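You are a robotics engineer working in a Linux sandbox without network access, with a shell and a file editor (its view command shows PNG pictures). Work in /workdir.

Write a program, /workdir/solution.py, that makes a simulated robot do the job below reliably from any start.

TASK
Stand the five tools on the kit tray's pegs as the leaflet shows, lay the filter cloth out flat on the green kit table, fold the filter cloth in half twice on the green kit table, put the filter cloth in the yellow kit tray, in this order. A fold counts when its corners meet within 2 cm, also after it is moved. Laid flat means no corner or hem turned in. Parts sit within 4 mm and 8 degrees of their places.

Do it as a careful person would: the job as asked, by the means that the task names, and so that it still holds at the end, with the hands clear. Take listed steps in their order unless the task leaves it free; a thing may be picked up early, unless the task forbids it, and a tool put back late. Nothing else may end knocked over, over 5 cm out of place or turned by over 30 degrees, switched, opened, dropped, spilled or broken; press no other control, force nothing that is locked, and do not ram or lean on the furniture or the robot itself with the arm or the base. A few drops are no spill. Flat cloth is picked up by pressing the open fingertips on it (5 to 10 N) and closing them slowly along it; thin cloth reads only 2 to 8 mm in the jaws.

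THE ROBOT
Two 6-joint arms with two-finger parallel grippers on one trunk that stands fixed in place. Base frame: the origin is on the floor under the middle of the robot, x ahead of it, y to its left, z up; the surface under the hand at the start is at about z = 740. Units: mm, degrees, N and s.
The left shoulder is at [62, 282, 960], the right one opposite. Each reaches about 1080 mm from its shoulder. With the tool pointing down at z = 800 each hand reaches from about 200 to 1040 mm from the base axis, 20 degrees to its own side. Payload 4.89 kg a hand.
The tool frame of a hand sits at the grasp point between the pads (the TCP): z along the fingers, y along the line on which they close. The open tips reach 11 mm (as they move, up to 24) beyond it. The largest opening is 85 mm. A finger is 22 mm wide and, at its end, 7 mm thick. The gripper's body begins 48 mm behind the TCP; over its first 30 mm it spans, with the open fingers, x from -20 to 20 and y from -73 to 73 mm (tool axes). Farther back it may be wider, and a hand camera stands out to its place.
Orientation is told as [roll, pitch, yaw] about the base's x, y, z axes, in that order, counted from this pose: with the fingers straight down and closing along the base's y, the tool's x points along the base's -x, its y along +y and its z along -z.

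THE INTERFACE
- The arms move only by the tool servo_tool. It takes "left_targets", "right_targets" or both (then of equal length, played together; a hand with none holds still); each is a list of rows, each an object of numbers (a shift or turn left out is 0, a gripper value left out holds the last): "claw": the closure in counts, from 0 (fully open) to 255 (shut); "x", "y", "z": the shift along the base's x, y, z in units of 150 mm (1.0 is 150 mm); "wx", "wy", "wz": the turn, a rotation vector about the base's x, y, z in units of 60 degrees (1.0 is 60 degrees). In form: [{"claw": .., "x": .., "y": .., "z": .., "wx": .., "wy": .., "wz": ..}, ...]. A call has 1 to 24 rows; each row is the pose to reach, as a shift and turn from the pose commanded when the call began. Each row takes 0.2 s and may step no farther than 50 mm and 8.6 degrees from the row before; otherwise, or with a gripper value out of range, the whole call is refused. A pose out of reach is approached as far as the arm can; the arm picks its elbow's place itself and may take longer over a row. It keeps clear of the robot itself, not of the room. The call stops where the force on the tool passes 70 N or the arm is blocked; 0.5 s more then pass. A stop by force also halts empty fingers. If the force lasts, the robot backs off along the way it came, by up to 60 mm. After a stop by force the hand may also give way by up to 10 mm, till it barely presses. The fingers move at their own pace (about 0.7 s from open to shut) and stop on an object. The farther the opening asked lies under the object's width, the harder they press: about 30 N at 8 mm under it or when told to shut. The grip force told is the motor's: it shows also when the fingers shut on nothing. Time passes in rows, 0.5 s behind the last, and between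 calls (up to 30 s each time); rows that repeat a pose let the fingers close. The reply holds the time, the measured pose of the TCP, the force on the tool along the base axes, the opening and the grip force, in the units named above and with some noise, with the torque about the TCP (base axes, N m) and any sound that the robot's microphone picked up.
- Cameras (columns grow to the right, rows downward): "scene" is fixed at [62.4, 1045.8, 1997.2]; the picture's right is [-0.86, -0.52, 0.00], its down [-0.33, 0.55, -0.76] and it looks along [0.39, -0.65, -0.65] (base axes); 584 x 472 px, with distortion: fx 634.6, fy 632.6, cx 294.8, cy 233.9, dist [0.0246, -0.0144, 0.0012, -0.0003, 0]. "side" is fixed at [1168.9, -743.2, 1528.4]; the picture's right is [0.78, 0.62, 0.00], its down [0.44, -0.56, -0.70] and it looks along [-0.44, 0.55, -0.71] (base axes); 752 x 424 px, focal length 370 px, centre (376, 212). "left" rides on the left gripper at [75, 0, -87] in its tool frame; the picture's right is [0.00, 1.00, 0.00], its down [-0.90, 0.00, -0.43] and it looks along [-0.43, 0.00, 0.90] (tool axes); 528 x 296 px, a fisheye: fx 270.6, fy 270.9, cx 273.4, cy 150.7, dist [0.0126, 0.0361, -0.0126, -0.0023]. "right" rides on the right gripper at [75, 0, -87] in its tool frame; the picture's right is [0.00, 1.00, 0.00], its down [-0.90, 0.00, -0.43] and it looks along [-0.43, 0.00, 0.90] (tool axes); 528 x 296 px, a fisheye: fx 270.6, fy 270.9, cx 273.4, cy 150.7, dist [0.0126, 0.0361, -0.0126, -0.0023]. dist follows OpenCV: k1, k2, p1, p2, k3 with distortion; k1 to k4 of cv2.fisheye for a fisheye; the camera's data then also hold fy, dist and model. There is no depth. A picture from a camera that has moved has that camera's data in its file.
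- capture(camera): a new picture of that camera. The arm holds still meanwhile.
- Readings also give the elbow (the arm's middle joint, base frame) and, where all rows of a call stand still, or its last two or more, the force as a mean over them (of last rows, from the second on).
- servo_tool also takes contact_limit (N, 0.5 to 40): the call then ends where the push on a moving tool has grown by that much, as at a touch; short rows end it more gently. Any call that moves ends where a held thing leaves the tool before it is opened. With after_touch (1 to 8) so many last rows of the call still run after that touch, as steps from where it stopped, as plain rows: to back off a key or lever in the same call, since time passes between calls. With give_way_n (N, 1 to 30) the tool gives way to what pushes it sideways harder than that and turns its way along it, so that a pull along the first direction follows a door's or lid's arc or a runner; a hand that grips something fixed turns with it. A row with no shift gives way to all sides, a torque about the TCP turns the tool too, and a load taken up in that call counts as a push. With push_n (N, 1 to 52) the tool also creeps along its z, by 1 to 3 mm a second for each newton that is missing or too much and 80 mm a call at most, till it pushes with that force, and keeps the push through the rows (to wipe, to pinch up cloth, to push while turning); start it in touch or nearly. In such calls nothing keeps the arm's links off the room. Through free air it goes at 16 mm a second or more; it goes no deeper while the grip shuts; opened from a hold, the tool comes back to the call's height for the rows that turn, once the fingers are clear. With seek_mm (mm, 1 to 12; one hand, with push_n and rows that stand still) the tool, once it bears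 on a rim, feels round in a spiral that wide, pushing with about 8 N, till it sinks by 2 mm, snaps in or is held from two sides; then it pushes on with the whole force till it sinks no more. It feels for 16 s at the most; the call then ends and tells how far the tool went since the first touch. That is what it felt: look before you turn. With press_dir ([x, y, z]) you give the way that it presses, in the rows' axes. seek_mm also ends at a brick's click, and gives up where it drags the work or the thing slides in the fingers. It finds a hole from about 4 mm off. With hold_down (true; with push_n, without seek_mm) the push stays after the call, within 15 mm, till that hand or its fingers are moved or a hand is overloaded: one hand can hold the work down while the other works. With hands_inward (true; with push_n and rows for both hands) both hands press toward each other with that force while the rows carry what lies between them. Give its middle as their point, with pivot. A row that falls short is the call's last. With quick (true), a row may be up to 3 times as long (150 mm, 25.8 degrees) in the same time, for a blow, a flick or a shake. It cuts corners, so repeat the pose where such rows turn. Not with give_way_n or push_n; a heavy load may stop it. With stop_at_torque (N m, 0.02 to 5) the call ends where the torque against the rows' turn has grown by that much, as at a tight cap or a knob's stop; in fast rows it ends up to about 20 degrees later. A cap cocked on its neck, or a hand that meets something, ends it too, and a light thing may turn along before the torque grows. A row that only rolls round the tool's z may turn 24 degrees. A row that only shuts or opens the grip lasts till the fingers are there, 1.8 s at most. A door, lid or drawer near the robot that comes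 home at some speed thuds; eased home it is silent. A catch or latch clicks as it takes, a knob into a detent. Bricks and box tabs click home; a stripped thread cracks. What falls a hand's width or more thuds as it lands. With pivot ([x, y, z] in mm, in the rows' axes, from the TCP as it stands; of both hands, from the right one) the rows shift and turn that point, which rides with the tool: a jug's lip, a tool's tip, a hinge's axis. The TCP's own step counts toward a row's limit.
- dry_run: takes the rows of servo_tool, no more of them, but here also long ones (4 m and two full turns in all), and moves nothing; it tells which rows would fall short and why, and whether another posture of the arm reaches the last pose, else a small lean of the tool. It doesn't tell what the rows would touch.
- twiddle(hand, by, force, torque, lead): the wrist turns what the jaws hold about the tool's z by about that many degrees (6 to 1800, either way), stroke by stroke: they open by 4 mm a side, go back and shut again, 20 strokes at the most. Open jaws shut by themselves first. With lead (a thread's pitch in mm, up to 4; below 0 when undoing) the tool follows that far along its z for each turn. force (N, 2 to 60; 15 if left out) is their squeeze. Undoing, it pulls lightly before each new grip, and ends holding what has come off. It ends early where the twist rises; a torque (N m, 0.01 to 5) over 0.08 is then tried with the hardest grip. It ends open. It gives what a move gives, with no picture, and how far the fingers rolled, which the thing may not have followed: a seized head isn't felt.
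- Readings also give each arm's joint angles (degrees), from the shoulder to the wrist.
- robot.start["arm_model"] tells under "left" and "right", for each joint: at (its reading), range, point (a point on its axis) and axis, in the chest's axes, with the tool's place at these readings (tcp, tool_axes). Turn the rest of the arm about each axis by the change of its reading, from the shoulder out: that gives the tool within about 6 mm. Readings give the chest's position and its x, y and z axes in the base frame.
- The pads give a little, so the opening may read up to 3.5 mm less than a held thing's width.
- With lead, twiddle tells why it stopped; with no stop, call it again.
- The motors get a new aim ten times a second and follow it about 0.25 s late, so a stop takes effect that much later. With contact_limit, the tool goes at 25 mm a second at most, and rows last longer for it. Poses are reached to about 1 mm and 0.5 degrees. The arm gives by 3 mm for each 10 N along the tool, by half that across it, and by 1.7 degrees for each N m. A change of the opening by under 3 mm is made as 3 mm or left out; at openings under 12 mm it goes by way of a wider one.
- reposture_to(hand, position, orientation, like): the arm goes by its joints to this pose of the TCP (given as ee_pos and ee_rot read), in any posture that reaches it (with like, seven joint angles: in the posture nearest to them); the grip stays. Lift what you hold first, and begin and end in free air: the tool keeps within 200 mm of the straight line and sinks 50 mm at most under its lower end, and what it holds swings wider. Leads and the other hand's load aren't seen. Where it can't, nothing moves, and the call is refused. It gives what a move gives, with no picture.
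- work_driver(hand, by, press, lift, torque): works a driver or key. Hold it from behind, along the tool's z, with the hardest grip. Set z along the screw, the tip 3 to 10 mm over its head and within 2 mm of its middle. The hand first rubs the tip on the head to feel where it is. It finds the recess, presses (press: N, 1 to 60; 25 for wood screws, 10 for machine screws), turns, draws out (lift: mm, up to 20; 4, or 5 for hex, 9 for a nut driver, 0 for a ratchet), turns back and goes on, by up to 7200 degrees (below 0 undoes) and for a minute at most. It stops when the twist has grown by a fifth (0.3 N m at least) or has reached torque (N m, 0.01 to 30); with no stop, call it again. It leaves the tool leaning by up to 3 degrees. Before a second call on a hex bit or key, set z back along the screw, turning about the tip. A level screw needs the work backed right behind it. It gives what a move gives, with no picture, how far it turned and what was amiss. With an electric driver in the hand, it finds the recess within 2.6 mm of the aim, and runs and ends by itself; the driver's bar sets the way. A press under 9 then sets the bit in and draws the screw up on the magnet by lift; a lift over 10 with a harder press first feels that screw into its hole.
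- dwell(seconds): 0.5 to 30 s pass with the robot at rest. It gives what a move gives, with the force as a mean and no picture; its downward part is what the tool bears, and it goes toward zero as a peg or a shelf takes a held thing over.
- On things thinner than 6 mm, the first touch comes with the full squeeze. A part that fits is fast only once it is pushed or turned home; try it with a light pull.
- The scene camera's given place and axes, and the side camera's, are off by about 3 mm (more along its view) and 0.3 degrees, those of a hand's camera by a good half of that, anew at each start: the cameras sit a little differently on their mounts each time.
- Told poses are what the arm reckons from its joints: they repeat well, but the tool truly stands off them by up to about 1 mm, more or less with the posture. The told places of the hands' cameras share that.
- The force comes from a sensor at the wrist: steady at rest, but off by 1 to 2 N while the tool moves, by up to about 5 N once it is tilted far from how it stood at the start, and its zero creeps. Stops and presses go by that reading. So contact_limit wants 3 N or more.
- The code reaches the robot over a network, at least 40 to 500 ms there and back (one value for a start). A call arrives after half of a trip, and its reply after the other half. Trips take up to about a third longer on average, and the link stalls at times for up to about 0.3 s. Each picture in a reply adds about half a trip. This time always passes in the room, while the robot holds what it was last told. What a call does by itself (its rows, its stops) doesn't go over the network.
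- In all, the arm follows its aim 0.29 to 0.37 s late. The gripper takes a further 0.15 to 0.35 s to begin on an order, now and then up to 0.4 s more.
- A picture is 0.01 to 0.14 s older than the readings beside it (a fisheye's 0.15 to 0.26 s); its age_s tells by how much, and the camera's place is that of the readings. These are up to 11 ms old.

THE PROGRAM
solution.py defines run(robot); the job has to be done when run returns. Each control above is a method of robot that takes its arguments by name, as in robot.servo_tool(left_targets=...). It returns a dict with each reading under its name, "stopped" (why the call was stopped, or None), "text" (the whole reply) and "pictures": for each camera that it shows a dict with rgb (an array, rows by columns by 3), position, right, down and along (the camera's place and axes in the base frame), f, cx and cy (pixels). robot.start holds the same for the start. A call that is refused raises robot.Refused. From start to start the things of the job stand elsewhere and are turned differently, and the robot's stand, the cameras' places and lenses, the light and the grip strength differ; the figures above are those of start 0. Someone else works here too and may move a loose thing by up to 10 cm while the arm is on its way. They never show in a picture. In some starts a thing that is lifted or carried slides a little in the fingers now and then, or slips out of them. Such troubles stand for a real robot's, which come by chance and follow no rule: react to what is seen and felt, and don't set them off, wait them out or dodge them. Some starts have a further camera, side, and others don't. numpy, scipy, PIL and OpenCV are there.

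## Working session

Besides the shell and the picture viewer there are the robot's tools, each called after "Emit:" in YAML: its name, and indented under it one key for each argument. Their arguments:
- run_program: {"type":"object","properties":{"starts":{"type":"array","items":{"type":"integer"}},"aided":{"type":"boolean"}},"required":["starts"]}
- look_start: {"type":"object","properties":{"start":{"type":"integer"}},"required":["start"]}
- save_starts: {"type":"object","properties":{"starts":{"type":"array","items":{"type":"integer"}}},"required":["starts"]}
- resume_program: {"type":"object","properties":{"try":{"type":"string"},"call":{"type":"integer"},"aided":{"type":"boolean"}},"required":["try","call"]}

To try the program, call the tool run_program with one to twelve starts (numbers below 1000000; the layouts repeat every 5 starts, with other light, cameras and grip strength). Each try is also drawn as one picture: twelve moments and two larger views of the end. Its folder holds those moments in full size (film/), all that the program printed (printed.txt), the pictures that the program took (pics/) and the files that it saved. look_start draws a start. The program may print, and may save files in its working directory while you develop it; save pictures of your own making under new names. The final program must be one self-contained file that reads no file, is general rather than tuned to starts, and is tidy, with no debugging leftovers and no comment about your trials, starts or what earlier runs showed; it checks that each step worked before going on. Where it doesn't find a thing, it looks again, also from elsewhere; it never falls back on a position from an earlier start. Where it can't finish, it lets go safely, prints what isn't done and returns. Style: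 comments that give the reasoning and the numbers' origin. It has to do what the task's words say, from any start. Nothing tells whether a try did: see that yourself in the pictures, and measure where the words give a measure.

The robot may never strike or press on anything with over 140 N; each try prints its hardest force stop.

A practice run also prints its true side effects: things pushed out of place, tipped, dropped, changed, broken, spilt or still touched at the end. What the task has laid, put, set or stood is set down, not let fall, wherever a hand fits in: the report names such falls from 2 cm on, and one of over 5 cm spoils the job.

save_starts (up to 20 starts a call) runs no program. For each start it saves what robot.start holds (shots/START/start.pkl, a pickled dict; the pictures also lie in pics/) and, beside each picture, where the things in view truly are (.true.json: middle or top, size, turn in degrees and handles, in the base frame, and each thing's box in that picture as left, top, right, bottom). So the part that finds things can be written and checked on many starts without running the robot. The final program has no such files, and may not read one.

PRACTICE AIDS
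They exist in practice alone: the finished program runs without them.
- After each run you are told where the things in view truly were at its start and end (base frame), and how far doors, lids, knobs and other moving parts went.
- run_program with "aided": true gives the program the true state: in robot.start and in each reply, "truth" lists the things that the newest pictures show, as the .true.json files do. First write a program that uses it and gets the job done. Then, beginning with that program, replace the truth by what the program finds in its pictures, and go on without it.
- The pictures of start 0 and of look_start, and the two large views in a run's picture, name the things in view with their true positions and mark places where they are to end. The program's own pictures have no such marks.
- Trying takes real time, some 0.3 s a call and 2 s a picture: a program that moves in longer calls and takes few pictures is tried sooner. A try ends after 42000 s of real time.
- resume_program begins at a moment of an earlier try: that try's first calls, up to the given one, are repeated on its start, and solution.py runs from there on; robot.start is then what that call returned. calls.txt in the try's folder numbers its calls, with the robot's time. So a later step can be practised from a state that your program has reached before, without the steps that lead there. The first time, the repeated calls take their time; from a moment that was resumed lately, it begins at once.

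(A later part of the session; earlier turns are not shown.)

```bash
cd /workdir; cat src/30_world.py
```

```text
# --------------------------------------------------------------------------
# The bench: what stands where, and how the hands get about without touching it.
# --------------------------------------------------------------------------
# The tray's own x points from the cloth's compartment to the pegs; measured from close pictures.
PEGS = np.array([(113.0, y) for y in (100.0, 55.7, 2.0, -51.4, -97.3)])
PEG_TOP, TRAY_FLOOR, TRAY_WALL = 25.5, 4.0, 30.0
COMPARTMENT = np.array([-43.0, 0.0])
BIN_RIM = 16.0
# The green mat ends this far short of the table's edge.
RIM = 4.0
# Places from which the hands look over the table (TCP x, y, height), nearest first.
LOOKOUTS = [{"left": (730, 200, 290), "right": (730, -420, 290)},
            {"left": (770, 380, 270), "right": (700, -90, 270)},
            {"left": (690, 40, 250), "right": (770, -560, 270)}]
PARKED = {"left": (above((580, 460), 250), facing(0)), "right": (above((600, -520), 250), facing(0))}
# All of the table top that the arms can reach, as a grid.
GRID_STEP = 6.0
GRID = np.stack(np.meshgrid(np.arange(480, 1200, GRID_STEP), np.arange(-860, 660, GRID_STEP), indexing="ij"), -1)


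def level(points, height):
    """Points of the table top, raised to a height."""
    points = np.asarray(points, float)
    return np.concatenate([points, np.full(points.shape[:-1] + (1,), TABLE_Z + height)], -1)


def from_frame(place, points):
    ahead = heading(place[2])
    return np.asarray(place[:2]) + np.asarray(points) @ np.array([ahead, left_of(ahead)])


def box_distance(place, half, points):
    """Distance of points from a rectangle on the table, or a disc if `half` is one number; negative inside."""
    if np.ndim(half) == 0:
        return np.linalg.norm(points - np.asarray(place[:2]), axis=-1) - half
    ahead = heading(place[2])
    beyond = np.abs((points - np.asarray(place[:2])) @ np.array([ahead, left_of(ahead)]).T) - half
    return np.linalg.norm(np.maximum(beyond, 0.0), axis=-1) + np.minimum(beyond.max(axis=-1), 0.0)


def clearance(obstacles, centres, radii):
    """The least distance between spheres and upright boxes (place, half size, height)."""
    least = 1000.0
    for place, half, height in obstacles:
        aside = box_distance(place, half, centres[:, :2])
        over = centres[:, 2] - TABLE_Z - height
        apart = np.hypot(np.maximum(aside, 0), np.maximum(over, 0)) + np.minimum(np.maximum(aside, over), 0)
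        least = min(least, float((apart - radii).min()))
    return least


def find_peg(picture, guess, reach=9.0):
    """The middle of the peg top near a guess, or None.  The top is a bright disc, 27 mm wide."""
    span = np.arange(-reach - 20, reach + 20.1, 0.5)
    patch = np.asarray(guess) + np.stack(np.meshgrid(span, span, indexing="ij"), -1)
    light = picture.sample(np.ascontiguousarray(picture.tint[..., 1]), level(patch, PEG_TOP), smooth=True)
    yellow = picture.sample(picture.classes, level(patch, PEG_TOP)) == YELLOW
    radius = np.hypot(*np.meshgrid(*[np.arange(-18, 18.1, 0.5)] * 2))
    disc, ring = radius < 13, (radius > 15) & (radius < 18)
    contrast = cv2.filter2D(np.log(light + 20), -1, disc / disc.sum() - ring / ring.sum())
    contrast[cv2.filter2D(yellow.astype(np.float32), -1, (radius < 15) / (radius < 15).sum()) < 0.97] = 0
    contrast[np.linalg.norm(patch - guess, axis=-1) > reach] = 0
    peak = np.unravel_index(contrast.argmax(), contrast.shape)
    if contrast[peak] < 0.1:
        return None
    # Along each ray the top ends where it first gets a tenth darker; a circle is fitted to these ends.
    ways = np.array([heading(a) for a in range(0, 360, 6)])
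    radii = np.arange(8, 19, 0.2)
    rays = ndimage.map_coordinates(light, np.moveaxis(peak + 2 * ways[:, None] * radii[:, None], -1, 0), order=1)
    darker = rays < 0.9 * np.median(rays[:, :8])
    ends = (ways * radii[darker.argmax(axis=1)][:, None])[darker.any(axis=1)]
    if len(ends) < 30:
        return None
    circle = optimize.least_squares(lambda c: np.linalg.norm(ends - c[:2], axis=1) - c[2], [0, 0, 13.5],
                                    loss="soft_l1", f_scale=0.5)
    good = 11.5 < circle.x[2] < 16 and np.median(np.abs(circle.fun)) < 0.8
    return patch[peak] + circle.x[:2] if good else None


class Bench:
    """What is known of the table and the things on it."""

    def __init__(self, rig):
        self.rig = rig
        self.tools = make_tools()
        self.tray = Thing("kit tray", loft((0, 157, 127, 2), (TRAY_WALL, 157, 127, 2)), [YELLOW], [([YELLOW], 0.3)])
        self.bin = Thing("cloth bin", loft((0, 110, 135, 2), (45, 110, 135, 2)), [BLUE], [([BLUE], 0.2)])
        self.front = None
        self.top = None
        self.green = np.zeros(GRID.shape[:2], bool)
        self.heap = None
        self.gauged = False

    # ---- getting about ----

    def obstacles(self, but=None):
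        boxes = [] if self.heap is None else [self.heap]
        for thing in [self.tray, self.bin, *self.tools]:
            if thing is but or thing.place is None:
                continue
            if thing not in self.tools:
                for side in np.array([(1, 0), (-1, 0), (0, 1), (0, -1)]):
                    wall = np.r_[from_frame(thing.place, side * (thing.half - 3)), thing.place[2]]
                    boxes.append((wall, np.where(side, 3.0, thing.half), thing.height))
                if thing is self.tray:
                    row = np.r_[from_frame(thing.place, (PEGS[0, 0], 0)), thing.place[2]]
                    boxes.append((row, thing.half - (PEGS[0, 0], 0), PEG_TOP))
            elif len(thing.place) == 3:
                boxes.append((thing.place, thing.half[0] if thing.round else thing.half, thing.height + TRAY_FLOOR))
            else:
                middle = from_frame(thing.place, [thing.height / 2, 0])
                boxes.append((np.r_[middle, thing.place[2]], np.array([thing.height / 2, thing.half[0]]), 56.0))
        return boxes

    def room(self, points, but=None):
        """How far points of the table top are from the nearest thing."""
        boxes = [(box.place, box.half, 0) for box in (self.tray, self.bin) if box.place is not None]
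        return np.min([box_distance(place, half, np.asarray(points)) for place, half, _ in boxes + self.obstacles(but)], axis=0)

    def route(self, hand, pos, rot, lowest=0.0):
        """Waypoints to a pose: up, across at the lowest height that clears everything, and down."""
        start, turned = self.rig.aim[hand]
        pos = np.asarray(pos, float)
        middle = (start + pos) / 2
        # The wrist must not roll through its end stop, which lies opposite the arm's own bearing.
        rolls = [wrap(bearing(tool_axes(r)[:, 1]) - 90 - outward(hand, p) - 10 * SIDE[hand])
                 for p, r in ((start, turned), (pos, rot))]
        if abs(rolls[0] - rolls[1]) > 150:
            halfway = facing(outward(hand, middle) + 10 * SIDE[hand] + np.mean(rolls))
        else:
            halfway = between((start, turned), (pos, rot), 0.5)[1]
        obstacles, gap = self.obstacles(), self.rig.gap(hand)
        for height in np.arange(max(lowest, 70.0), max(lowest, 190.0) + 1, 20.0):
            way = [(above(p, max(p[2] - TABLE_Z, height)), r) for p, r in ((start, turned), (middle, halfway), (pos, rot))]
            if all(clearance(obstacles, *hand_spheres(p, r, gap)) > 14 for p, r in poses_along(way)):
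                break
        return [(p, within_reach(hand, p, r, 3.0)) for p, r in way] + [(pos, rot)]

    def low_way(self, start, goal, tool):
        """Spots, 24 mm apart, that lead a tool round the other things and keep it off the table's edge."""
        radius = min(tool.half.max(), 28.0)
        inland = ndimage.distance_transform_edt(self.top) * GRID_STEP
        toll = 1 + np.clip(130 - inland, 0, None) ** 2 / 500 + 500.0 * (GRID[..., 0] > max(start[0], goal[0]) + 60)
        for place, half, height in self.obstacles(but=tool):
            apart = box_distance(place, half, GRID) - radius
            toll += (height / 45) ** 2 * (np.clip(40 - apart, 0, 35) ** 2 / 700 + 8.0 * (apart < 6))
        index = np.arange(toll.size).reshape(toll.shape)
        pairs = [(index[:-1], index[1:]), (index[:, :-1], index[:, 1:]),
                 (index[:-1, :-1], index[1:, 1:]), (index[:-1, 1:], index[1:, :-1])]
        first, second = (np.concatenate([pair[i].ravel() for pair in pairs]) for i in (0, 1))
        cells, toll = GRID.reshape(-1, 2), toll.ravel()
        cost = np.linalg.norm(cells[first] - cells[second], axis=1) * (toll[first] + toll[second])
        here, there = (np.linalg.norm(cells - p[:2], axis=1).argmin() for p in (start, goal))
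        graph = sparse.coo_matrix((cost, (first, second)), shape=(len(cells), len(cells)))
        _, onward = csgraph.dijkstra(graph, directed=False, indices=there, return_predecessors=True)
        way = [here]
        while way[-1] != there:
            way.append(onward[way[-1]])
        line = ndimage.uniform_filter1d(np.vstack([start[:2], start[:2], cells[way[1:-1]], goal, goal]), 3, axis=0)
        run = np.r_[0.0, np.linalg.norm(np.diff(line, axis=0), axis=1).cumsum()]
        marks = np.linspace(0.0, run[-1], 2 + int(run[-1] / 24))
        return np.stack([np.interp(marks, run, column) for column in line.T], -1)

    def travel(self, goals, gap=None, lowest=0.0):
        """Take empty hands to poses."""
        goals = {hand: goal for hand, goal in goals.items()
                 if dist(goal[0], self.rig.aim[hand][0]) > 0.3 or (goal[1] * self.rig.aim[hand][1].inv()).magnitude() > 0.01}
        routes = {hand: self.route(hand, *goal, lowest) for hand, goal in goals.items()}
        if len(routes) == 2 and self.rig.closest(routes) < 20:
            in_turn = [{hand: way + way[-1:] * len(way) if hand == first else [self.rig.aim[hand]] * len(way) + way
                        for hand, way in routes.items()} for first in HANDS]
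            routes = max(routes, *in_turn, key=lambda paths: round(self.rig.closest(paths)))
        stopped = routes and self.rig.follow(routes, gap=gap)
        if stopped:
            raise Trouble(stopped)

    def park(self, hand):
        self.travel({hand: PARKED[hand]})

    def travel_alone(self, hand, pos, rot, gap=MAX_GAP, lowest=0.0):
        """Take one hand to a pose and the other out of its way."""
        other = OTHER[hand]
        if dist(self.rig.aim[other][0][:2], pos[:2]) < 300 and dist(self.rig.aim[hand][0][:2], pos[:2]) < 250:
            self.park(other)
        self.travel({hand: (pos, rot), other: PARKED[other]}, gap, lowest)

    # ---- finding things ----

    def look_over(self, count):
        """Pictures of the table from so many lookouts per hand."""
        pictures = []
        for spots in LOOKOUTS[:count]:
            self.travel({hand: (above(spot, spot[2]), facing(0, -10)) for hand, spot in spots.items()}, MAX_GAP, 190)
            pictures += [self.rig.picture(hand) for hand in HANDS]
        return pictures

    def survey(self, count=2):
        """Find the table's outline, the tray, the bin and the tools afresh."""
        pictures = self.look_over(count)
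        seen = np.array([picture.sample(picture.classes, level(GRID, 0)) for picture in pictures])
        self.green |= ndimage.binary_opening((seen == GREEN).any(axis=0), iterations=2)
        labels, _ = ndimage.label(self.green)
        cells = np.argwhere(labels == 1 + np.bincount(labels.ravel(), minlength=2)[1:].argmax())
        if len(cells) < 2000:
            raise Trouble("the green table is not in sight")
        hull = cv2.convexHull(cells[:, ::-1].astype(np.int32))
        self.top = cv2.fillConvexPoly(np.zeros(labels.shape, np.uint8), hull, 1) > 0
        # The mat begins, on average, half a cell before its first cell.
        middle = np.abs(GRID[0, :, 1] + 100) < 300
        self.front = float(np.mean(GRID[self.top.argmax(axis=0)[middle], 0, 0])) - RIM - GRID_STEP / 2
        self.bin.place = self.find_box(self.bin, pictures)
        tray = self.find_box(self.tray, pictures)
        if tray is None:
            raise Trouble("the kit tray is not in sight")
        if tray is not self.tray.place:
            self.tray.place, self.gauged = tray, False
        for tool in self.tools:
            tool.place = self.find_tool(tool, pictures)
        self.heap = self.find_heap(pictures)
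        return pictures

    def find_heap(self, pictures):
        """A box round the heaped cloth: beige that hides the table, nearer to the bin than the leaflet is."""
        seen = np.array([picture.sample(picture.classes, level(GRID, 30.0)) for picture in pictures])
        covered = (seen == BEIGE).any(axis=0) & ~np.isin(seen, [GREEN, BLUE]).any(axis=0) & self.top
        labels, count = ndimage.label(ndimage.binary_opening(covered, iterations=2))
        patches = [cells for cells in (GRID[labels == i + 1] for i in range(count)) if len(cells) > 120]
        if not patches or self.bin.place is None:
            return None
        cells = min(patches, key=lambda cells: dist(cells.mean(axis=0), self.bin.place[:2]))
        middle, size, yaw = cv2.minAreaRect(cells.astype(np.float32))
        return np.r_[middle, yaw], np.array(size) / 2, 90.0

    def find_box(self, box, pictures, keep=0.93):
        """A box covers the cells at which no picture shows the table, neither at its foot nor at its rim."""
        seen = np.array([p.sample(p.classes, level(GRID, h)) for p in pictures for h in (0.0, box.height)])
        table = (seen == GREEN).any(axis=0)
        coloured = np.isin(seen, box.colours).any(axis=0) & ~table & self.top
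        labels, _ = ndimage.label(ndimage.binary_closing(coloured, iterations=2))
        cells = GRID[labels == 1 + np.bincount(labels.ravel(), minlength=2)[1:].argmax()]
        if len(cells) < 300:
            return None
        middle, _, yaw = cv2.minAreaRect(cells.astype(np.float32))
        near = np.linalg.norm(GRID - middle, axis=-1) < 300
        points, votes = GRID[near], (1.0 * coloured - table)[near]

        def score(place):
            return np.clip(0.5 - box_distance(place, box.half, points) / GRID_STEP, 0, 1) @ votes
        place = max((climb(score, [*middle, yaw + turn], [16, 16, 8], 6) for turn in (0, 90)), key=score)
        # A box that is seen only in part fits in more ways than one: it stays where it was if that fits as well.
        if box.place is not None and score(box.place) > keep * score(place):
            return box.place
        return np.r_[place[:2], wrap(place[2], 180)]

    def candidates(self, tool, pictures, heights):
        """Patches of the table over which, at these heights, the pictures show only the tool's colours."""
        seen = np.array([picture.sample(picture.classes, level(GRID, h)) for picture in pictures for h in heights])
        # One cell's leeway, as the cameras are off by a few mm and the crevice tool is thin.
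        fitting = ndimage.binary_dilation(np.isin(seen, tool.colours), np.ones((1, 3, 3))).sum(axis=0)
        likely = (fitting >= 0.8 * (seen != HIDDEN).sum(axis=0)) & np.isin(seen, tool.marks[0][0]).any(axis=0)
        likely &= self.top & (np.linalg.norm(np.abs(GRID) - ARM_BASE[:2], axis=-1) < 1150)
        if BLUE in tool.colours and self.bin.place is not None:
            likely &= box_distance(self.bin.place, self.bin.half, GRID) > 12
        labels, count = ndimage.label(likely)
        patches = [GRID[labels == i + 1] for i in range(count)]
        return sorted((cells for cells in patches if 3 <= len(cells) <= 500), key=len, reverse=True)[:6]

    def floor(self, xy):
        """The height of what a thing stands on there."""
        for box, height in ((self.tray, TRAY_FLOOR), (self.bin, 8.0)):
            if box.place is not None and box_distance(box.place, box.half, np.asarray(xy[:2])) < 0:
                return height
        return 0.0

    def over_bin(self, points):
        return self.bin.place is not None and box_distance(self.bin.place, self.bin.half, points).min() < -8

    def find_tool(self, tool, pictures):
        """The place, standing or fallen, that explains the pictures best; None if none does."""
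        for other in self.tools:
            if other is not tool and other.place is not None:
                solid, colours = other.solid(other.place, self.floor(other.place)), {GREEN, *tool.colours} - {*other.colours}
                pictures = [picture.without(solid, list(colours)) for picture in pictures]

        def tried(guess, rounds):
            floor = self.floor(guess)
            views = sorted((p for p in pictures if p.shows(tool.solid(guess, floor)) > 0.3),
                           key=lambda p: dist(p.origin, above(guess, 0)))[:3]
            place = tool.fit(views, guess, rounds=rounds, floor=floor)
            solid = tool.solid(place, floor)
            # A sliver that peeps out from behind a finger proves nothing.
            shown = max((picture.shows(solid) for picture in views), default=0.0)
            return tool.match(views, solid, tool.marks) * min(shown / 0.7, 1.0), place

        if tool.place is not None:
            quality, place = tried(tool.place, 5)
            if quality > 0.85:
                return place
        found = [] if tool.place is None else [(quality, place)]
        found += [tried([*cells.mean(axis=0), yaw], 3)
                  for cells in self.candidates(tool, pictures, tool.height * np.array([0.15, 0.45, 0.75]))
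                  for yaw in ((0,) if tool.round else (0, 90))]
        quality, place = max(found, key=lambda item: item[0], default=(0.0, None))
        if quality < 0.88:
            for cells in self.candidates(tool, pictures, [18.0]):
                middle = cells.mean(axis=0)
                lengthwise = bearing(np.linalg.svd(cells - middle, full_matrices=False)[2][0])
                for turn in (0, 90, 180, 270) if len(cells) > 25 else ():
                    foot = middle - 0.45 * tool.height * heading(lengthwise + turn)
                    worth, fallen = tried([*foot, lengthwise + turn, 90, 90, 0], 3)
                    found.append((worth - 0.05, fallen))
            quality, place = max(found, key=lambda item: item[0], default=(0.0, None))
        return tried(place, 6)[1] if quality > 0.6 else None

    def gauge_tray(self):
        """Place the tray by its pegs, seen with the wrist at three rolls.

        The camera's mounting error turns with the wrist and the pegs don't, so both come out.
        """
        in_tray = sum(tool.place is not None and self.floor(tool.place) == TRAY_FLOOR for tool in self.tools)
        height = 190 if in_tray else 120
        for flip in (0, 180):
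            place = self.tray.place + [0, 0, flip]
            sights = []
            for roll in (-80, 0, 90):
                pos = above(from_frame(place, PEGS[2]) + 25 * heading(self.tray.place[2] + roll), height)
                self.travel_alone("right", pos, within_reach("right", pos, facing(self.tray.place[2] + roll)))
                picture = self.rig.picture("right")
                for peg in PEGS:
                    found = find_peg(picture, from_frame(place, peg), 14.0)
                    if found is not None:
                        sights.append((picture, picture.project(above(found, PEG_TOP)), peg))
            if len(sights) >= max(len(PEGS) - in_tray, 1):
                break
        else:
            raise Trouble("the pegs are not in sight")
        # How far the tray's yaw and the mounting error may be off; the latter, once found, stays as it is.
        known = self.rig.mount_error["right"]
        spread = np.r_[2.0, np.repeat([2.0, 0.2], 3) * (0.1 if known.any() else 1.0)]

        def misfit(unknown):
            errors = [(unknown[2:] - np.r_[place[2], known]) / spread]
            for picture, pixel, peg in sights:
                picture.remount(unknown[3:])
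                errors.append((picture.on_level(pixel, PEG_TOP) - from_frame(unknown[:3], peg)) / 0.4)
            return np.concatenate(errors)
        solved = optimize.least_squares(misfit, np.r_[place, np.zeros(6)], loss="soft_l1").x
        self.tray.place, self.rig.mount_error["right"] = solved[:3], solved[3:]
        self.gauged = True

    def gauge_box(self, box):
        """Place the tray or the bin anew, by two views from above it."""
        if box.place is None:
            return
        hand, pictures = "left" if box.place[1] > 0 else "right", []
        for aside in (70, -70):
            pos = above((min(box.place[0], 800.0), box.place[1] + aside), 260)
            self.travel_alone(hand, pos, within_reach(hand, pos, facing(0)), gap=0.0)
            pictures.append(self.rig.picture(hand))
        found = self.find_box(box, pictures, keep=0.985)
        box.place = box.place if found is None else found

    def follow_boxes(self, pictures):
        """Find the tray or the bin again if the table shows where it stood."""
        for box in (self.tray, self.bin):
            if box.place is not None:
                cells = level(GRID[box_distance(box.place, box.half, GRID) < -8][None], 0)
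                if np.any([picture.sample(picture.classes, cells) == GREEN for picture in pictures], axis=0).sum() > 25:
                    self.gauge_box(box)

    def gauge_front(self, picture):
        """Place the table's front edge more finely, by a picture from above it."""
        xs, ys = self.front + np.arange(-15, 25, 0.5), picture.origin[1] + np.arange(-200, 201, 5.0)
        seen = picture.sample(picture.classes, level(np.stack(np.meshgrid(xs, ys, indexing="ij"), -1), 0))
        plain = (seen[0] != HIDDEN) & (seen[0] != GREEN) & (seen[-10:] == GREEN).all(axis=0)
        if plain.sum() > 10:
            self.front = float(np.median(xs[(seen[:, plain] == GREEN).argmax(axis=0)])) - RIM

    def slide_bin(self, goal):
        """Slide the empty bin to a place, by the rim that faces the robot; gives whether it is seen there."""
        rig, box = self.rig, self.bin

        def pose(place, height):
            depth, yaw = box.half[int(abs(wrap(box.place[2], 180)) > 45)], wrap(box.place[2], 90) + place[2] - box.place[2]
            return reaching("left", above(place[:2] - (depth - BIN_RIM / 2) * heading(yaw), box.height + height), facing(yaw - 90))
        for tries_left in (2, 1, 0):
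            self.gauge_box(box)
            off = np.r_[goal[:2] - box.place[:2], wrap(goal[2] - box.place[2], 90)]
            print("bin", box.place, off)  # DBG
            there = np.hypot(*off[:2]) < 20 and abs(off[2]) < 10
            if there or not tries_left:
                return there
            self.travel_alone("left", *pose(box.place, 12), gap=BIN_RIM + 40)
            if not rig.move("left", *pose(box.place, -18), contact_limit=TOUCH):
                rig.jaws({"left": BIN_RIM - 8})
                rig.follow({"left": [pose(box.place + share * off, -18) for share in np.linspace(0.2, 1, 5)]}, speed=120)
                rig.jaws({"left": BIN_RIM + 30})
                box.place = box.place + off
            rig.shift("left", 40 * UP)

    def peg(self, tool):
        return from_frame(self.tray.place, PEGS[self.tools.index(tool)])

    def on_peg(self, tool):
        return tool.place is not None and len(tool.place) == 3 and dist(tool.place[:2], self.peg(tool)) < 16
```

```bash
cd /workdir; cat src/50_cloth.py src/60_run.py
```

```text
# --------------------------------------------------------------------------
# Handling cloth: pinching it up, leading it through the air and laying it down.
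# --------------------------------------------------------------------------
# A pinch draws this much cloth up into a ridge.  Its outer finger stands just inside the hem, 8 mm, since a
# finger that comes from outside rides over the cloth; and half its width and 5 mm from the side.
SPAN, HEM, INSET = 40.0, 48.0, 16.0
# A press begins with the fingertips this far over the table.
HOVER = 4.0
# A wiping finger is two layers of cloth higher than the other, and ends this far inside the cloth's edge.
SKIM, WIPED = 2.8, 12.0
# From this height, at which a pinched hem is still clear of the table, the hands go down and back as far.
SWEEP = 34.0
# A layer of cloth reads 1.2 mm in the jaws, four of them 3 mm or more.
ONE_LAYER = 0.7
LAYERS = (ONE_LAYER, 2.15, 2.5)
# At the table's edge the tips come this near to it, draw back by this much as they close, and keep this far from the sides.
EDGE_GAP, EDGE_RETREAT, EDGE_INSET = 5.0, 4.0, 19.0
# The wrist's end stop lets the hands lean by 70 degrees there; the opening clears a fold's loop, 25 mm high.
EDGE_LEAN, EDGE_OPENING = 60.0, 66.0
# Cloth that is caught on the bin comes off under about 16 N; the bin, held halfway along, then needs twice that.
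TUG, STEADYING = 18.0, 48.0


def around(box, by):
    """The points that lie so far outside a box's walls."""
    return CELLS[np.abs(box_distance(box.place, box.half, CELLS) - by) < CELL / 2]


class ClothHands:
    def __init__(self, bench):
        self.bench = bench
        self.rig = bench.rig
        # For each hand that holds cloth: the point between its fingertips, and its rotation.
        self.held = {}
        # Whether the finger next to the cloth's edge is the one on the tool's +y (1) or -y (-1).
        self.outer = {}

    def holds(self, hand):
        """Fingers that have lost the cloth may stay a little apart, but no longer squeeze."""
        return self.rig.gap(hand) > ONE_LAYER and self.rig.squeeze(hand) > 1.5

    def plan_grips(self, wishes, span=SPAN, turn=0.0, pivot=None):
        """Cost and rotations of the best way to pinch at {hand: (spot, outer finger's bearing)}.

        The hands may have to `turn` together afterwards, with their middle over `pivot`.
        They lean only about the line on which the fingers close, so that both tips bear on the cloth.
        """
        obstacles = self.bench.obstacles()
        middle = above(np.mean([spot for spot, _ in wishes.values()], axis=0), 0)
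        stages = [(middle, yawed(0))] + [(above(pivot, 0), yawed(share * turn)) for share in (0, 0.2, 0.5, 1) if turn]
        options = []
        for hand, (spot, way) in wishes.items():
            options.append([])
            for yaw, lean in itertools.product((way - 90, way + 90), range(-36, 37, 4)):
                pos, rot = tips_at(above(spot + span / 2 * heading(way), 0), facing(yaw, lean), span)
                roll = wrap(yaw - outward(hand, spot) - 10 * SIDE[hand])
                roll = max(abs(roll), abs(roll + turn))
                room = clearance(obstacles, *hand_spheres(pos, rot, span))
                # In the end the camera had better stand out to the left, away from the tools.
                cost = abs(lean) + 0.05 * roll + 200 * (roll > 150) + 5 * max(15 - room, 0) + 15 * (wrap(yaw + turn) > 0)
                if room > 4 and reach_margin(hand, pos + 50 * UP, rot) > 6:
                    options[-1].append((cost, rot, [(at + turned.apply(pos - middle), turned * rot) for at, turned in stages]))
        for choice in sorted(itertools.product(*options), key=lambda choice: sum(grip[0] for grip in choice))[:500]:
            if len(choice) == 1 or all(arms_apart(*poses) > 16 for poses in zip(choice[0][2], choice[1][2])):
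                return sum(grip[0] for grip in choice), {hand: grip[1] for hand, grip in zip(wishes, choice)}
        return np.inf, None

    def press(self, rows, force=6.0):
        """Play up to 20 rows while the fingertips bear on the cloth.  They first stand still, as a press may creep in at 3 mm/s."""
        return self.rig.play({hand: poses[:1] * 4 + poses for hand, poses in rows.items()}, push_n=force, press_dir=[0, 0, -1])

    def pinch(self, spots, rots, ways=None, down=False):
        """Press open fingertips on the cloth and close them on the spots.

        With `ways`, the outer fingers' bearings, the inner fingers stand still and only the hem is drawn in.
        Fingers that are `down` already only bend a crease, and need not end up holding anything.
        """
        def pose(hand, height, gap):
            back = 0.0 if ways is None else gap / 2 * heading(ways[hand])
            return tips_at(above(spots[hand] + back, height + self.bench.floor(spots[hand])), rots[hand], SPAN)
        stopped = not down and self.rig.follow({hand: [pose(hand, 45, SPAN), pose(hand, HOVER, SPAN)] for hand in spots}, gap=SPAN)
        if stopped:
            raise Trouble(stopped)
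        gaps = [*np.linspace(SPAN, 0, 6 if ways is None else 7)]
        # The fingers lag the arm by about a row.
        rows = list(zip([SPAN] + gaps, gaps + [0.0] * (ways is not None)))
        stopped = self.press({hand: [(*pose(hand, HOVER, before), gap) for before, gap in rows] for hand in spots}, 7.0)
        for hand, spot in spots.items():
            self.held[hand] = (above(spot, 3 + self.bench.floor(spot)), rots[hand])
            self.outer[hand] = 1.0 if ways is None else np.sign(tool_axes(rots[hand])[:2, 1] @ heading(ways[hand]))
        if stopped or not down and min(map(self.rig.gap, spots)) < ONE_LAYER:
            raise Trouble(stopped or "the pinch has missed the cloth")

    def take_edge(self, spots, rots, least):
        """Take cloth that droops over the table's edge by its faces: the lower finger lifts it, the upper comes down on it.

        `rots` are the hands' rotations before they lean, with the fingers closing across the edge.
        """
        rig = self.rig
        leaning = {hand: facing(0, EDGE_LEAN) * rot for hand, rot in rots.items()}

        def pose(hand, back, height, gap=EDGE_OPENING):
            """By where the lower fingertip is."""
            _, across, along = tool_axes(leaning[hand]).T
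            tip = above(spots[hand] - (back, 0), height)
            return tip + gap / 2 * np.sign(across[2]) * across - tip_reach(gap) * along, leaning[hand]
        ways = {hand: [(above(spot - (75, 0), 130), rots[hand]), pose(hand, 50, -26)] for hand, spot in spots.items()}
        self.bench.travel({hand: way[0] for hand, way in ways.items()}, EDGE_OPENING)
        # The lower finger draws back a little as it rises, as the cloth's edge does; else it would ruck up the lowest layer.
        shares = np.clip(np.arange(-1, 17) / 15, 0, 1)
        stopped = (rig.follow(ways)
                   or rig.follow({hand: [pose(hand, 0, -26)] for hand in spots}, speed=90)
                   or rig.play({hand: [(*pose(hand, EDGE_RETREAT * before, 29 * before - 26, EDGE_OPENING * (1 - before)), EDGE_OPENING * (1 - share))
                                       for before, share in zip(shares, shares[1:])] for hand in spots}))
        if stopped or min(map(rig.gap, spots)) < least:
            rig.jaws({hand: 40.0 for hand in spots})
            rig.follow({hand: way[::-1] for hand, way in ways.items()})
            raise Trouble(stopped or "the fingers have missed the cloth at the table's edge")
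        self.held = {hand: (above(spot - (EDGE_RETREAT, 0), -3), leaning[hand]) for hand, spot in spots.items()}

    def lift_out(self, cells):
        """Lift the cloth, which covers these cells, out of the bin, while the other hand holds that down by its rim."""
        box = self.bench.bin
        (hand, (point, _)), = self.held.items()
        other = OTHER[hand]
        press = min(around(box, -5), key=lambda at: dist(at, point[:2] + (-60, 120 * SIDE[other]))
                    - 3 * min(np.linalg.norm(cells - at, axis=1).min(), 30))
        # The hand leans away from the other one and bears on an edge of its tips; open, they would fold.
        way = outward(other, press) - 20 * SIDE[other]
        pose = reaching(other, above(press + 10 * heading(way), box.height + 5), facing(way, 30))
        self.bench.travel({other: pose}, 0.0, lowest=130)
        self.rig.play({other: [(*pose, None)] * 5}, push_n=STEADYING, press_dir=[0, 0, -1], hold_down=True)
        try:
            self.draw_free(hand)
        finally:
            # The first 30 mm only take the press off.
            self.rig.play({other: [(self.rig.pos(other) + rise * UP, pose[1], None) for rise in (30, 60)]})

    def draw_free(self, hand):
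        """The cloth may be caught on a wall.  Its pull then tells where, and it is drawn off upward from outside that wall."""
        rig, box = self.rig, self.bench.bin
        point, rot = self.held[hand]
        limit = TUG / 2
        for _ in range(6):
            way = [reaching(hand, at, rot) for at in np.linspace(point, above(point, 410), 8)[1:]]
            stopped = rig.follow({hand: way}, contact_limit=limit)
            self.held[hand] = point, _ = rig.tips(hand), rot
            if not self.holds(hand):
                raise Trouble("the cloth has slipped from the fingers")
            if not stopped:
                return
            taut = rig.steady_force(hand)
            self.lead({hand: (point - 30 * UP, rot)})
            pull = taut - rig.steady_force(hand)
            print("pull", pull, point)  # DBG
            if pull[2] < -2:
                snag = (point + pull * (TABLE_Z + box.height / 2 - point[2]) / pull[2])[:2]
                overs = (np.r_[at, point[2] - 30] for at in sorted(around(box, 30), key=lambda at: dist(at, snag)))
                over = next(at for at in overs if arms_apart(**{**rig.aim, hand: reaching(hand, at, rot)}) > 12)
                print("snag", snag, over)  # DBG
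                self.lead({hand: (over, rot)})
                limit = TUG
            point, _ = self.held[hand]
        raise Beyond("the cloth is caught in its bin")

    def middle(self):
        return np.mean([point[:2] for point, _ in self.held.values()], axis=0)

    def station(self, middle, height, across=None, rots=None):
        """The holding hands about a middle, as far apart as they are; `across` is the bearing from right to left."""
        half = np.zeros(2) if len(self.held) == 1 else (self.held["left"][0] - self.held["right"][0])[:2] / 2
        half = half if across is None else np.linalg.norm(half) * heading(across)
        return {hand: (above(middle + SIDE[hand] * half, height), (rots or {}).get(hand, rot))
                for hand, (_, rot) in self.held.items()}

    def lead(self, *stations, speed=200.0):
        """Take the cloth through some stations; two hands swing round each other and so keep it taut."""
        paths = {hand: [] for hand in self.held}
        for goal in stations:
            first, last = (np.array([station[hand][0] for hand in paths]) for station in (self.held, goal))
            turn = max(np.degrees((goal[hand][1] * self.held[hand][1].inv()).magnitude()) for hand in paths)
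            count = 1 + int(max(np.linalg.norm(last - first, axis=1).max() / (0.2 * speed), turn / 7.5))
            for share in np.arange(1, count + 1) / count:
                points = first + (last - first) * share
                if len(paths) == 2:
                    width = dist(*first) + (dist(*last) - dist(*first)) * share
                    points = points.mean(axis=0) + (points - points.mean(axis=0)) * width / dist(*points)
                for hand, point in zip(paths, points):
                    paths[hand].append(reaching(hand, point, between(self.held[hand], goal[hand], share)[1]))
            self.held = dict(goal)
        stopped = self.rig.follow(paths, speed=245, gap=0.0)
        if stopped or not all(map(self.holds, paths)):
            raise Trouble(stopped or "the cloth has slipped from the fingers")

    def width(self):
        return dist(self.held["left"][0], self.held["right"][0])

    def stretch(self, most):
        """Draw the hands apart until the cloth pulls back."""
        across = unit(self.held["left"][0] - self.held["right"][0])
        before, step = dist(*map(self.rig.pos, HANDS)), (most - self.width()) / 2 * across
        self.rig.follow({hand: [(self.rig.aim[hand][0] + SIDE[hand] * step, self.rig.aim[hand][1])] for hand in HANDS},
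                        speed=20, contact_limit=3.5)
        # The stop comes a little late, by some 3 mm for each hand.
        gained = (dist(*map(self.rig.pos, HANDS)) - before) / 2 - 3
        self.held = {hand: (point + SIDE[hand] * gained * across, rot) for hand, (point, rot) in self.held.items()}

    def touch_down(self, way, end, hanging, rots=None, low=10.0, flatter=1.0):
        """Lay hanging cloth out toward a bearing.

        The hands go ahead faster than they sink, which sweeps the lower edge back before it can tuck under.
        """
        steps = ((hanging + 52, hanging + 25), (hanging - 8, hanging - 14), (24, low + 13), (0, low))
        stations = [self.station(end - flatter * back * heading(way), height, rots=rots) for back, height in steps]
        height = max(min(hanging + 30, 330), *(point[2] - TABLE_Z for point, _ in self.held.values()))
        self.lead(self.station(self.middle(), height), stations[0])
        self.lead(*stations[1:], speed=170)

    def rise(self, hands, by=55.0):
        for hand in hands:
            self.held.pop(hand, None)
        poses = {hand: (self.rig.aim[hand][0] + by * UP, self.rig.aim[hand][1]) for hand in hands}
        self.rig.follow({hand: [(pos, within_reach(hand, pos, rot))] for hand, (pos, rot) in poses.items()})

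    def release(self, *hands):
        self.rig.jaws({hand: 55.0 for hand in hands})
        self.rise(hands, 70.0)

    def unpinch(self, span=SPAN + 4):
        """Undo a pinch: the fingers open while they press, which smooths the ridge out.  The inner ones stand still."""
        gaps = [None, *np.linspace(0, span, 1 + int(span / 7))[1:], span]
        rows = {}
        for hand in self.held:
            pos, rot = self.rig.aim[hand]
            out = np.r_[unit(self.outer[hand] * tool_axes(rot)[:2, 1]), 0.0]
            rows[hand] = [(pos + out * (before or 0.0) / 2, rot, gap) for before, gap in zip([0.0] + gaps, gaps)]
        self.press(rows, 5.0)
        self.rise(list(rows))

    def settle(self, way):
        """End a laying toward a bearing.

        The pinched hem hangs straight down.  A short way back sweeps it outward, and the fingers spread that slack too.
        """
        self.lead(self.station(self.middle() - SWEEP * heading(way), 5), speed=80)
        self.unpinch(SPAN + SWEEP + 6)

    def wipe(self, hand, spot, way, rot, length):
        """One finger holds the cloth down at a spot.  The other skims away from it and turns back what lies in its way.

        If that finger bore on the cloth, it would drag it along.  The hand stays down afterwards.
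        """
        def pose(gap, back=0.0):
            tilted = facing(0, min(np.degrees(np.arctan2(SKIM, gap + 7)), 4.0), way) * rot
            return tips_at(above(spot + (gap / 2 - back) * heading(way), HOVER), tilted, gap)
        gaps = [*np.linspace(12, length, int(length / 4.4))]
        # The fingers come down well behind a flap that may be standing up.
        self.bench.travel_alone(hand, *pose(gaps[0], 15.0), gap=gaps[0])
        self.rig.move(hand, *pose(gaps[0]))
        self.press({hand: [(*pose(before), gap) for before, gap in zip(gaps[:1] + gaps, gaps + gaps[-1:])]}, 10.0)

    def sweep_off(self, way):
        """Let go of a fold; the rear finger pushes it over, so that it falls ahead and not back on the cloth."""
        self.rig.jaws({hand: 22.0 for hand in self.held})
        ahead = np.r_[42 * heading(way), 3.0]
        self.rig.follow({hand: [reaching(hand, point + ahead + rise * UP, rot) for rise in (0, 45)]
                         for hand, (point, rot) in self.held.items()}, speed=150)
        self.held = {}

    def slide(self, spots, start, goal, rots, gap=0.0):
        """Press fingertips on the cloth, and draw it over the table from one place (x, y, yaw) to another."""
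        by, turn = (goal - start)[:2], goal[2] - start[2]
        shares = np.r_[np.linspace(0, 1, 2 + min(int(max(np.linalg.norm(by) / 12, abs(turn) / 4)), 17)), 1.0]
        rows = {}
        for hand, spot in spots.items():
            turns = [yawed(share * turn) for share in shares]
            points = [above(start[:2] + share * by, HOVER) + turned.apply([*(spot - start[:2]), 0]) for share, turned in zip(shares, turns)]
            # The hand leans throughout by as much as the farthest point asks.
            far, turned = max(zip(points, turns), key=lambda pair: dist(pair[0], arm_base(hand)))
            rot = turned.inv() * reaching(hand, far + 40 * UP, turned * rots[hand])[1]
            rows[hand] = [(*tips_at(point, turned * rot, gap), None) for point, turned in zip(points, turns)]
        self.bench.travel({hand: poses[0][:2] for hand, poses in rows.items()}, gap)
        self.press(rows)
        self.rise(list(rows))

# --------------------------------------------------------------------------
# The job.
# --------------------------------------------------------------------------
def free_hands(rig):
    """Lower what a hand may still hold, and let go."""
    for hand in HANDS:
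        if rig.squeeze(hand) > 1.5 and rig.gap(hand) > ONE_LAYER:
            rig.move(hand, above(rig.pos(hand), 30), speed=25, contact_limit=TOUCH)
            rig.jaws({hand: min(rig.gap(hand) + 30, MAX_GAP)})


def run(robot):
    bench = Bench(Rig(robot))
    tool_work, cloth_work = ToolWork(bench), ClothWork(bench)
    off_their_pegs, stowed, tidy = bench.tools, False, False
    try:
        try:
            bench.survey()
        except Trouble:
            bench.survey(len(LOOKOUTS))
        off_their_pegs = tool_work.stand_all()
        stowed = cloth_work.finish()
        off_their_pegs = tool_work.misplaced()
    except Trouble as trouble:
        print(f"giving up: {trouble}")
    try:
        free_hands(bench.rig)
        tidy = cloth_work.put_bin_back()
        bench.travel(PARKED)
    except Trouble as trouble:
        print(f"the hands are not clear: {trouble}")
    for tool in off_their_pegs:
        print(f"not done: the {tool.name} is not seen on its peg")
    if not stowed:
        print("not done: the filter cloth is not seen folded in the tray")
    if not tidy:
        print("not done: the cloth bin is not seen back in its place")
```

```bash
cd /workdir; sed -n 1,250p src/55_clothwork.py
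```

```text
# --------------------------------------------------------------------------
# The cloth's steps.  Hung from two points, the cloth sheds every fold that the fingers don't hold,
# and the table's edge combs it out.  So each laying shows better places to take it for the next.
# --------------------------------------------------------------------------
# The cloth's sides after 0, 1 and 2 folds.
FOLDED = [[(LONG, SHORT)], [(SHORT, LONG / 2), (LONG, SHORT / 2)], [(LONG / 2, SHORT / 2)]]
# The flaw of a stack of corners that are about 17 mm apart.
FANNED = 250.0
# A corner that is taken along its bisector is held this far from its tip.
EAR = 55.0
# Upright and side by side, the hands reach this far ahead.
UPRIGHT_REACH = 875.0
# The open cloth keeps this far from the table's edge, so that its near corners show and can be pinched.
MARGIN = 20.0
# At the table's edge the cameras stand out to the sides, and the wrists lean apart.
APART = {hand: facing(-90 * SIDE[hand], 8) for hand in HANDS}
# Folded once and twice, the cloth stands out this far over the table's edge and droops by less than 10 mm.
OVERHANGS = (26.0, 32.0)


def corner_grip(tip, end):
    """The spot and the outer finger's bearing for a corner at the first (-1) or last (1) end of an edge, or alone (0)."""
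    way = tip.way - 45 * end
    return tip.point - (HEM if end else EAR) * heading(way) - end * INSET * heading(way + 90), way


class ClothWork:
    def __init__(self, bench):
        self.bench = bench
        self.rig = bench.rig
        self.hands = ClothHands(bench)
        self.near = None
        self.in_bin = True
        # Where the bin stood, and whether it still has to make room.
        self.bin_home = None
        self.cramped = True
        # How many folds have been made since the cloth was seen flat.
        self.folds = 0
        # Which way the sides now face by which it was held, back to the last laying that opened it further.
        self.tried = []
        # The share of the cloth that lay open at each look, and what was done to it since it was last laid.
        self.shares = []
        self.wiped = []
        self.drawn_in = 0
        self.turned = 0

    def tray_side(self):
        return self.bench.tray.solid(self.bench.tray.place)[..., 1].max()

    def lane(self):
        """Where the cloth is hung up to be opened: midway between tray and bin, and not left of the robot."""
        box = self.bench.bin
        y = 0.0 if box.place is None else (self.tray_side() + box.solid(box.place)[..., 1].min()) / 2
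        return np.array([self.bench.front + 100, min(y, 0.0)])

    # ---- looking ----

    def overview(self, follow=2):
        """The outline from as close as the cloth's size allows, by two views in which the fingers hide different parts.

        The views are moved after the cloth up to `follow` times.
        """
        bench, pictures = self.bench, []
        ahead, aside, height = ((100, 95, 280), (-10, 70, 215), (20, 50, 150))[self.folds]
        x = np.clip(self.near[0] + ahead, bench.front + 100, bench.front + 145 + 55 * self.folds)
        hand = "left" if self.near[1] > 60 else "right"
        for side in (-1, 1):
            pos = above((x, self.near[1] + side * aside), height)
            bench.travel_alone(hand, pos, within_reach(hand, pos, facing(30 * side, -14)), gap=0.0)
            pictures.append(self.rig.picture(hand))
        if hand == "right":
            bench.gauge_front(pictures[0])
        bench.follow_boxes(pictures)
        outline = Outline(bench, pictures, self.near, bench.floor(self.near) + 1 + 3 * self.folds)
        if not follow:
            return outline
        off, self.near = abs(outline.middle[1] - self.near[1]), outline.middle
        return outline if off < 100 else self.overview(follow - 1)

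    def search(self):
        """Find the cloth anywhere on the table, by what it hides at the height of a heap's girth."""
        bench = self.bench
        near = self.near if self.near is not None else bench.heap[0][:2] if bench.heap is not None else MEETING
        try:
            outline = Outline(bench, bench.look_over(2), near, 25.0)
        except Trouble:
            outline = Outline(bench, bench.look_over(len(LOOKOUTS)), near)
        self.near, self.in_bin = outline.middle, bench.over_bin(outline.cells)
        return outline

    def folds_seen(self, outline):
        """Whether the outline is that of the cloth flat or neatly folded, as it should be by now."""
        place, sides, corners = outline.rectangle()
        excess = min(sides - FOLDED[self.folds], key=np.linalg.norm)
        unseen = np.sum((outline.votes == 0) & (inside_box(np.r_[place, sides], CELLS) > 0))
        fill = (len(outline.cells) + unseen) * CELL ** 2 / sides.prod()
        print("folds", self.folds, "excess", excess, "fill %.3f" % fill, "flaws", [int(c.flaw) for c in corners], place, unseen)  # DBG
        outside = box_distance(self.bench.tray.place, self.bench.tray.half, outline.cells)
        on_wall = outside.min() < -3 and outside.max() > 3
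        # Halves that miss each other by 20 mm make a side 10 mm too long.
        return (np.abs(excess).max() < 9 and fill > (0.96 if self.folds else 0.975) and not on_wall
                and max(tip.flaw for tip in corners) < (FANNED if self.folds else CLEAN))

    # ---- taking hold ----

    def plan_corners(self, corners, turn=0.0):
        wishes = {hand: corner_grip(*corner) for hand, corner in corners.items()}
        # Both fingers have to stand on the bare table, and a tip at its edge is only where the cloth hangs over.
        points = np.array([spot + out * heading(way) for spot, way in wishes.values() for out in (0, SPAN)])
        nearest = min(*points[:, 0], *(tip.point[0] for tip, _ in corners.values()))
        if nearest < self.bench.front + 6 or self.bench.room(points).min() < 20:
            return np.inf, None
        return self.hands.plan_grips(wishes, turn=turn, pivot=self.lane())

    def take_corners(self, corners, turn=0.0):
        """Pinch {hand: (tip, end)}, after a last look at each from close by."""
        _, rots = self.plan_corners(corners, turn)
        self.bench.travel({hand: reaching(hand, above(tip.point - 25 * heading(tip.way), 60), rots[hand], MAX_GAP)
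                           for hand, (tip, _) in corners.items()}, MAX_GAP)
        spots, ways = {}, {}
        for hand, (tip, end) in corners.items():
            outline = Outline(self.bench, [self.rig.picture(hand)], tip.point)
            seen = outline.corner(tip.point, tip.way)
            print(hand, "corner", tip.point, int(tip.way), int(tip.flaw), "->", seen.point, int(seen.way), int(seen.flaw))  # DBG
            if np.linalg.norm(outline.cells - tip.point, axis=1).min() > 45:
                raise Trouble("the cloth is no longer where it was")
            if seen.flaw > 1.5 * CLEAN or dist(seen.point, tip.point) > 10:
                seen = tip
            spots[hand], ways[hand] = corner_grip(tip._replace(point=seen.point), end)
        self.hands.pinch(spots, rots, ways)

    def take_heap(self):
        """Take a fold of the heap, as high up as there is one, and well away from any wall under it."""
        bench, outline = self.bench, self.search()
        bench.heap = None
        hand = "left" if outline.middle[1] > -120 else "right"
        cells, depth = outline.cells, outline.depths
        walls = np.min([box_distance(place, half, cells) for place, half, _ in bench.obstacles()], axis=0)
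        far = np.linalg.norm(cells - arm_base(hand)[:2], axis=1) - 890
        spot = cells[np.argmax(np.minimum(depth, 45) + 2 * np.minimum(walls, 50) - 0.3 * np.maximum(far, 0))]
        rot = reaching(hand, above(spot, 100), facing(outward(hand, spot)))[1]
        bench.travel_alone(hand, *tips_at(above(spot, 100), rot), gap=52.0, lowest=130)
        picture = self.rig.picture(hand)
        seen = picture.sample(picture.classes, level(cells[depth > depth.max() / 2][None], 25))
        print("heap bare", np.isin(seen, [GREEN, BLUE]).sum() / max((seen != HIDDEN).sum(), 1))  # DBG
        if np.isin(seen, [GREEN, BLUE]).sum() > 0.2 * (seen != HIDDEN).sum():
            raise Trouble("the cloth is no longer where it was")
        for height in (40.0, 20.0):
            self.rig.move(hand, *tips_at(above(spot, height), rot), contact_limit=TOUCH)
            self.rig.jaws({hand: 0.0})
            if self.rig.gap(hand) > ONE_LAYER:
                # On a thick fold the fingers stop at a light squeeze; shut anew from close by, they give their full one.
                if self.rig.squeeze(hand) < 18:
                    self.rig.jaws({hand: self.rig.gap(hand) + 4.5})
                    self.rig.jaws({hand: 0.0})
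                self.hands.held[hand], self.hands.outer[hand] = (above(spot, height), rot), 1.0
                break
            self.rig.jaws({hand: 52.0})
        else:
            self.hands.pinch({hand: spot}, {hand: rot})
        if self.in_bin:
            self.hands.lift_out(cells)
            self.in_bin = False

    def empty_bin(self):
        self.bench.gauge_box(self.bench.bin)
        if self.bin_home is None:
            self.bin_home = self.bench.bin.place
        self.take_heap()

    def make_room(self):
        """The open cloth barely fits between tray and bin, so the bin waits at the table's left end meanwhile."""
        bench = self.bench
        if bench.bin.place is not None:
            aside = min(GRID[bench.top][:, 1].max() - 30 - bench.bin.half[1], 400.0)
            bench.slide_bin(np.array([bench.front + 360, aside, 0.0]))
        self.cramped = False

    def put_bin_back(self):
        return self.bin_home is None or self.bench.slide_bin(self.bin_home)

    # ---- opening it ----

    def lay_in_line(self):
        """The one holding hand lays the cloth out along the table's front, toward the tray."""
        hand, = self.hands.held
        end = np.array([self.bench.front + 130, self.tray_side() + 110])
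        self.bench.park(OTHER[hand])
        self.hands.touch_down(-90, end, 400.0, rots={hand: facing(0)}, low=14.0, flatter=1.2)
        self.hands.release(hand)
        self.near, self.tried, self.drawn_in, self.folds = end + (0, 140), [], 0, 0

    def lay_open(self, way, side):
        """Hang the cloth between the hands, and lay it out away from the robot (0) or toward it (180).

        `side` is the length of the side that they hold, or None if it is no whole side.
        """
        hands, front, y = self.hands, self.bench.front, self.lane()[1]
        turn = yawed(90 - bearing(hands.held["left"][0] - hands.held["right"][0]))
        rots = {hand: turn * rot for hand, (_, rot) in hands.held.items()}
        height = LONG + SHORT - (side or SHORT) - HEM + 22
        hands.lead(hands.station(self.lane(), 0.85 * height), hands.station(self.lane(), height, 90, rots))
        if side is None or hands.width() < side - 2 * INSET - 7:
            hands.stretch(max(LONG, hands.width() + 10))
        depth = LONG + SHORT - (side or (LONG if hands.width() > SHORT else SHORT))
        self.near, self.wiped, self.drawn_in = np.array([front + MARGIN + depth / 2, y]), [], 0

        def free(x):
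            """Whether the hands, which may lean, can open there."""
            return all(clearance(self.bench.obstacles(), *hand_spheres(*tips_at(point, rot, SPAN), SPAN)) > 12
                       for point, rot in hands.station(np.array([x + SPAN / 2 + 6, y]), 0).values())
        if way:
            hands.touch_down(way, np.array([front + MARGIN + HEM + 6, y]), depth - HEM, low=SWEEP)
        else:
            far = max(itertools.takewhile(free, np.linspace(front + 100, UPRIGHT_REACH, 15)), default=front + 100)
            steps = ((front - 35, depth - HEM), (front - 40, 80), (far, SWEEP))
            hands.lead(*(hands.station(np.array([x, y]), height) for x, height in steps))
        hands.settle(way)

    def relay(self, outline):
        """Lay the cloth anew by the best two places to hold it; gives whether there are any.

        Costs are in square mm of flaw.  A straight stretch as long as a side is most likely a free edge, above all
        where it last hung lowest; any other one is a fold or ends in a hem, but is better than two mere tips.
        A hem only falls open when the opposite side is held, so each side gets its turn.
        """
        holds = []
        for first, last, flaw in outline.sides():
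            length = dist(first.point, last.point)
            side = LONG if length > SHORT + 8 else SHORT
            miss = abs(side - length)
            holds.append((15 * min(miss, 40) + 3 * miss + 0.3 * flaw, (first, -1), (last, 1), side if miss < 16 else None))
        for first, last in itertools.permutations(outline.tips, 2):
            length = dist(corner_grip(first, 0)[0], corner_grip(last, 0)[0])
            if length > NARROWEST and left_of(last.point - first.point) @ (outline.middle - first.point) > -25:
                holds.append((1900 - 2 * length, (first, 0), (last, 0), None))
        plans = []
        for (cost, first, last, side), way in itertools.product(holds, (0, 180)):
            out = bearing(last[0].point - first[0].point) - 90
            apart = np.abs(wrap(out - np.array(self.tried)))
            cost += 3 * np.sum(180 - apart[-1:]) + 500 * np.sum(apart[:-1] < 45)
            if abs(wrap(way - out)) < 105:
                corners = dict(zip(HANDS if way else HANDS[::-1], (first, last)))
                plans.append((cost + first[0].flaw + last[0].flaw + 0.5 * way, corners, out, way, side))
        plans.sort(key=lambda plan: plan[0])
        print("plans", *[(int(p[0]), *[p[1][h][0].point.astype(int).tolist() for h in HANDS], p[1]["left"][1], *p[3:]) for p in plans[:4]])  # DBG
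        for _, corners, out, way, side in plans:
            turn = wrap(way - out)
            if self.plan_corners(corners, turn)[0] < 200:
```

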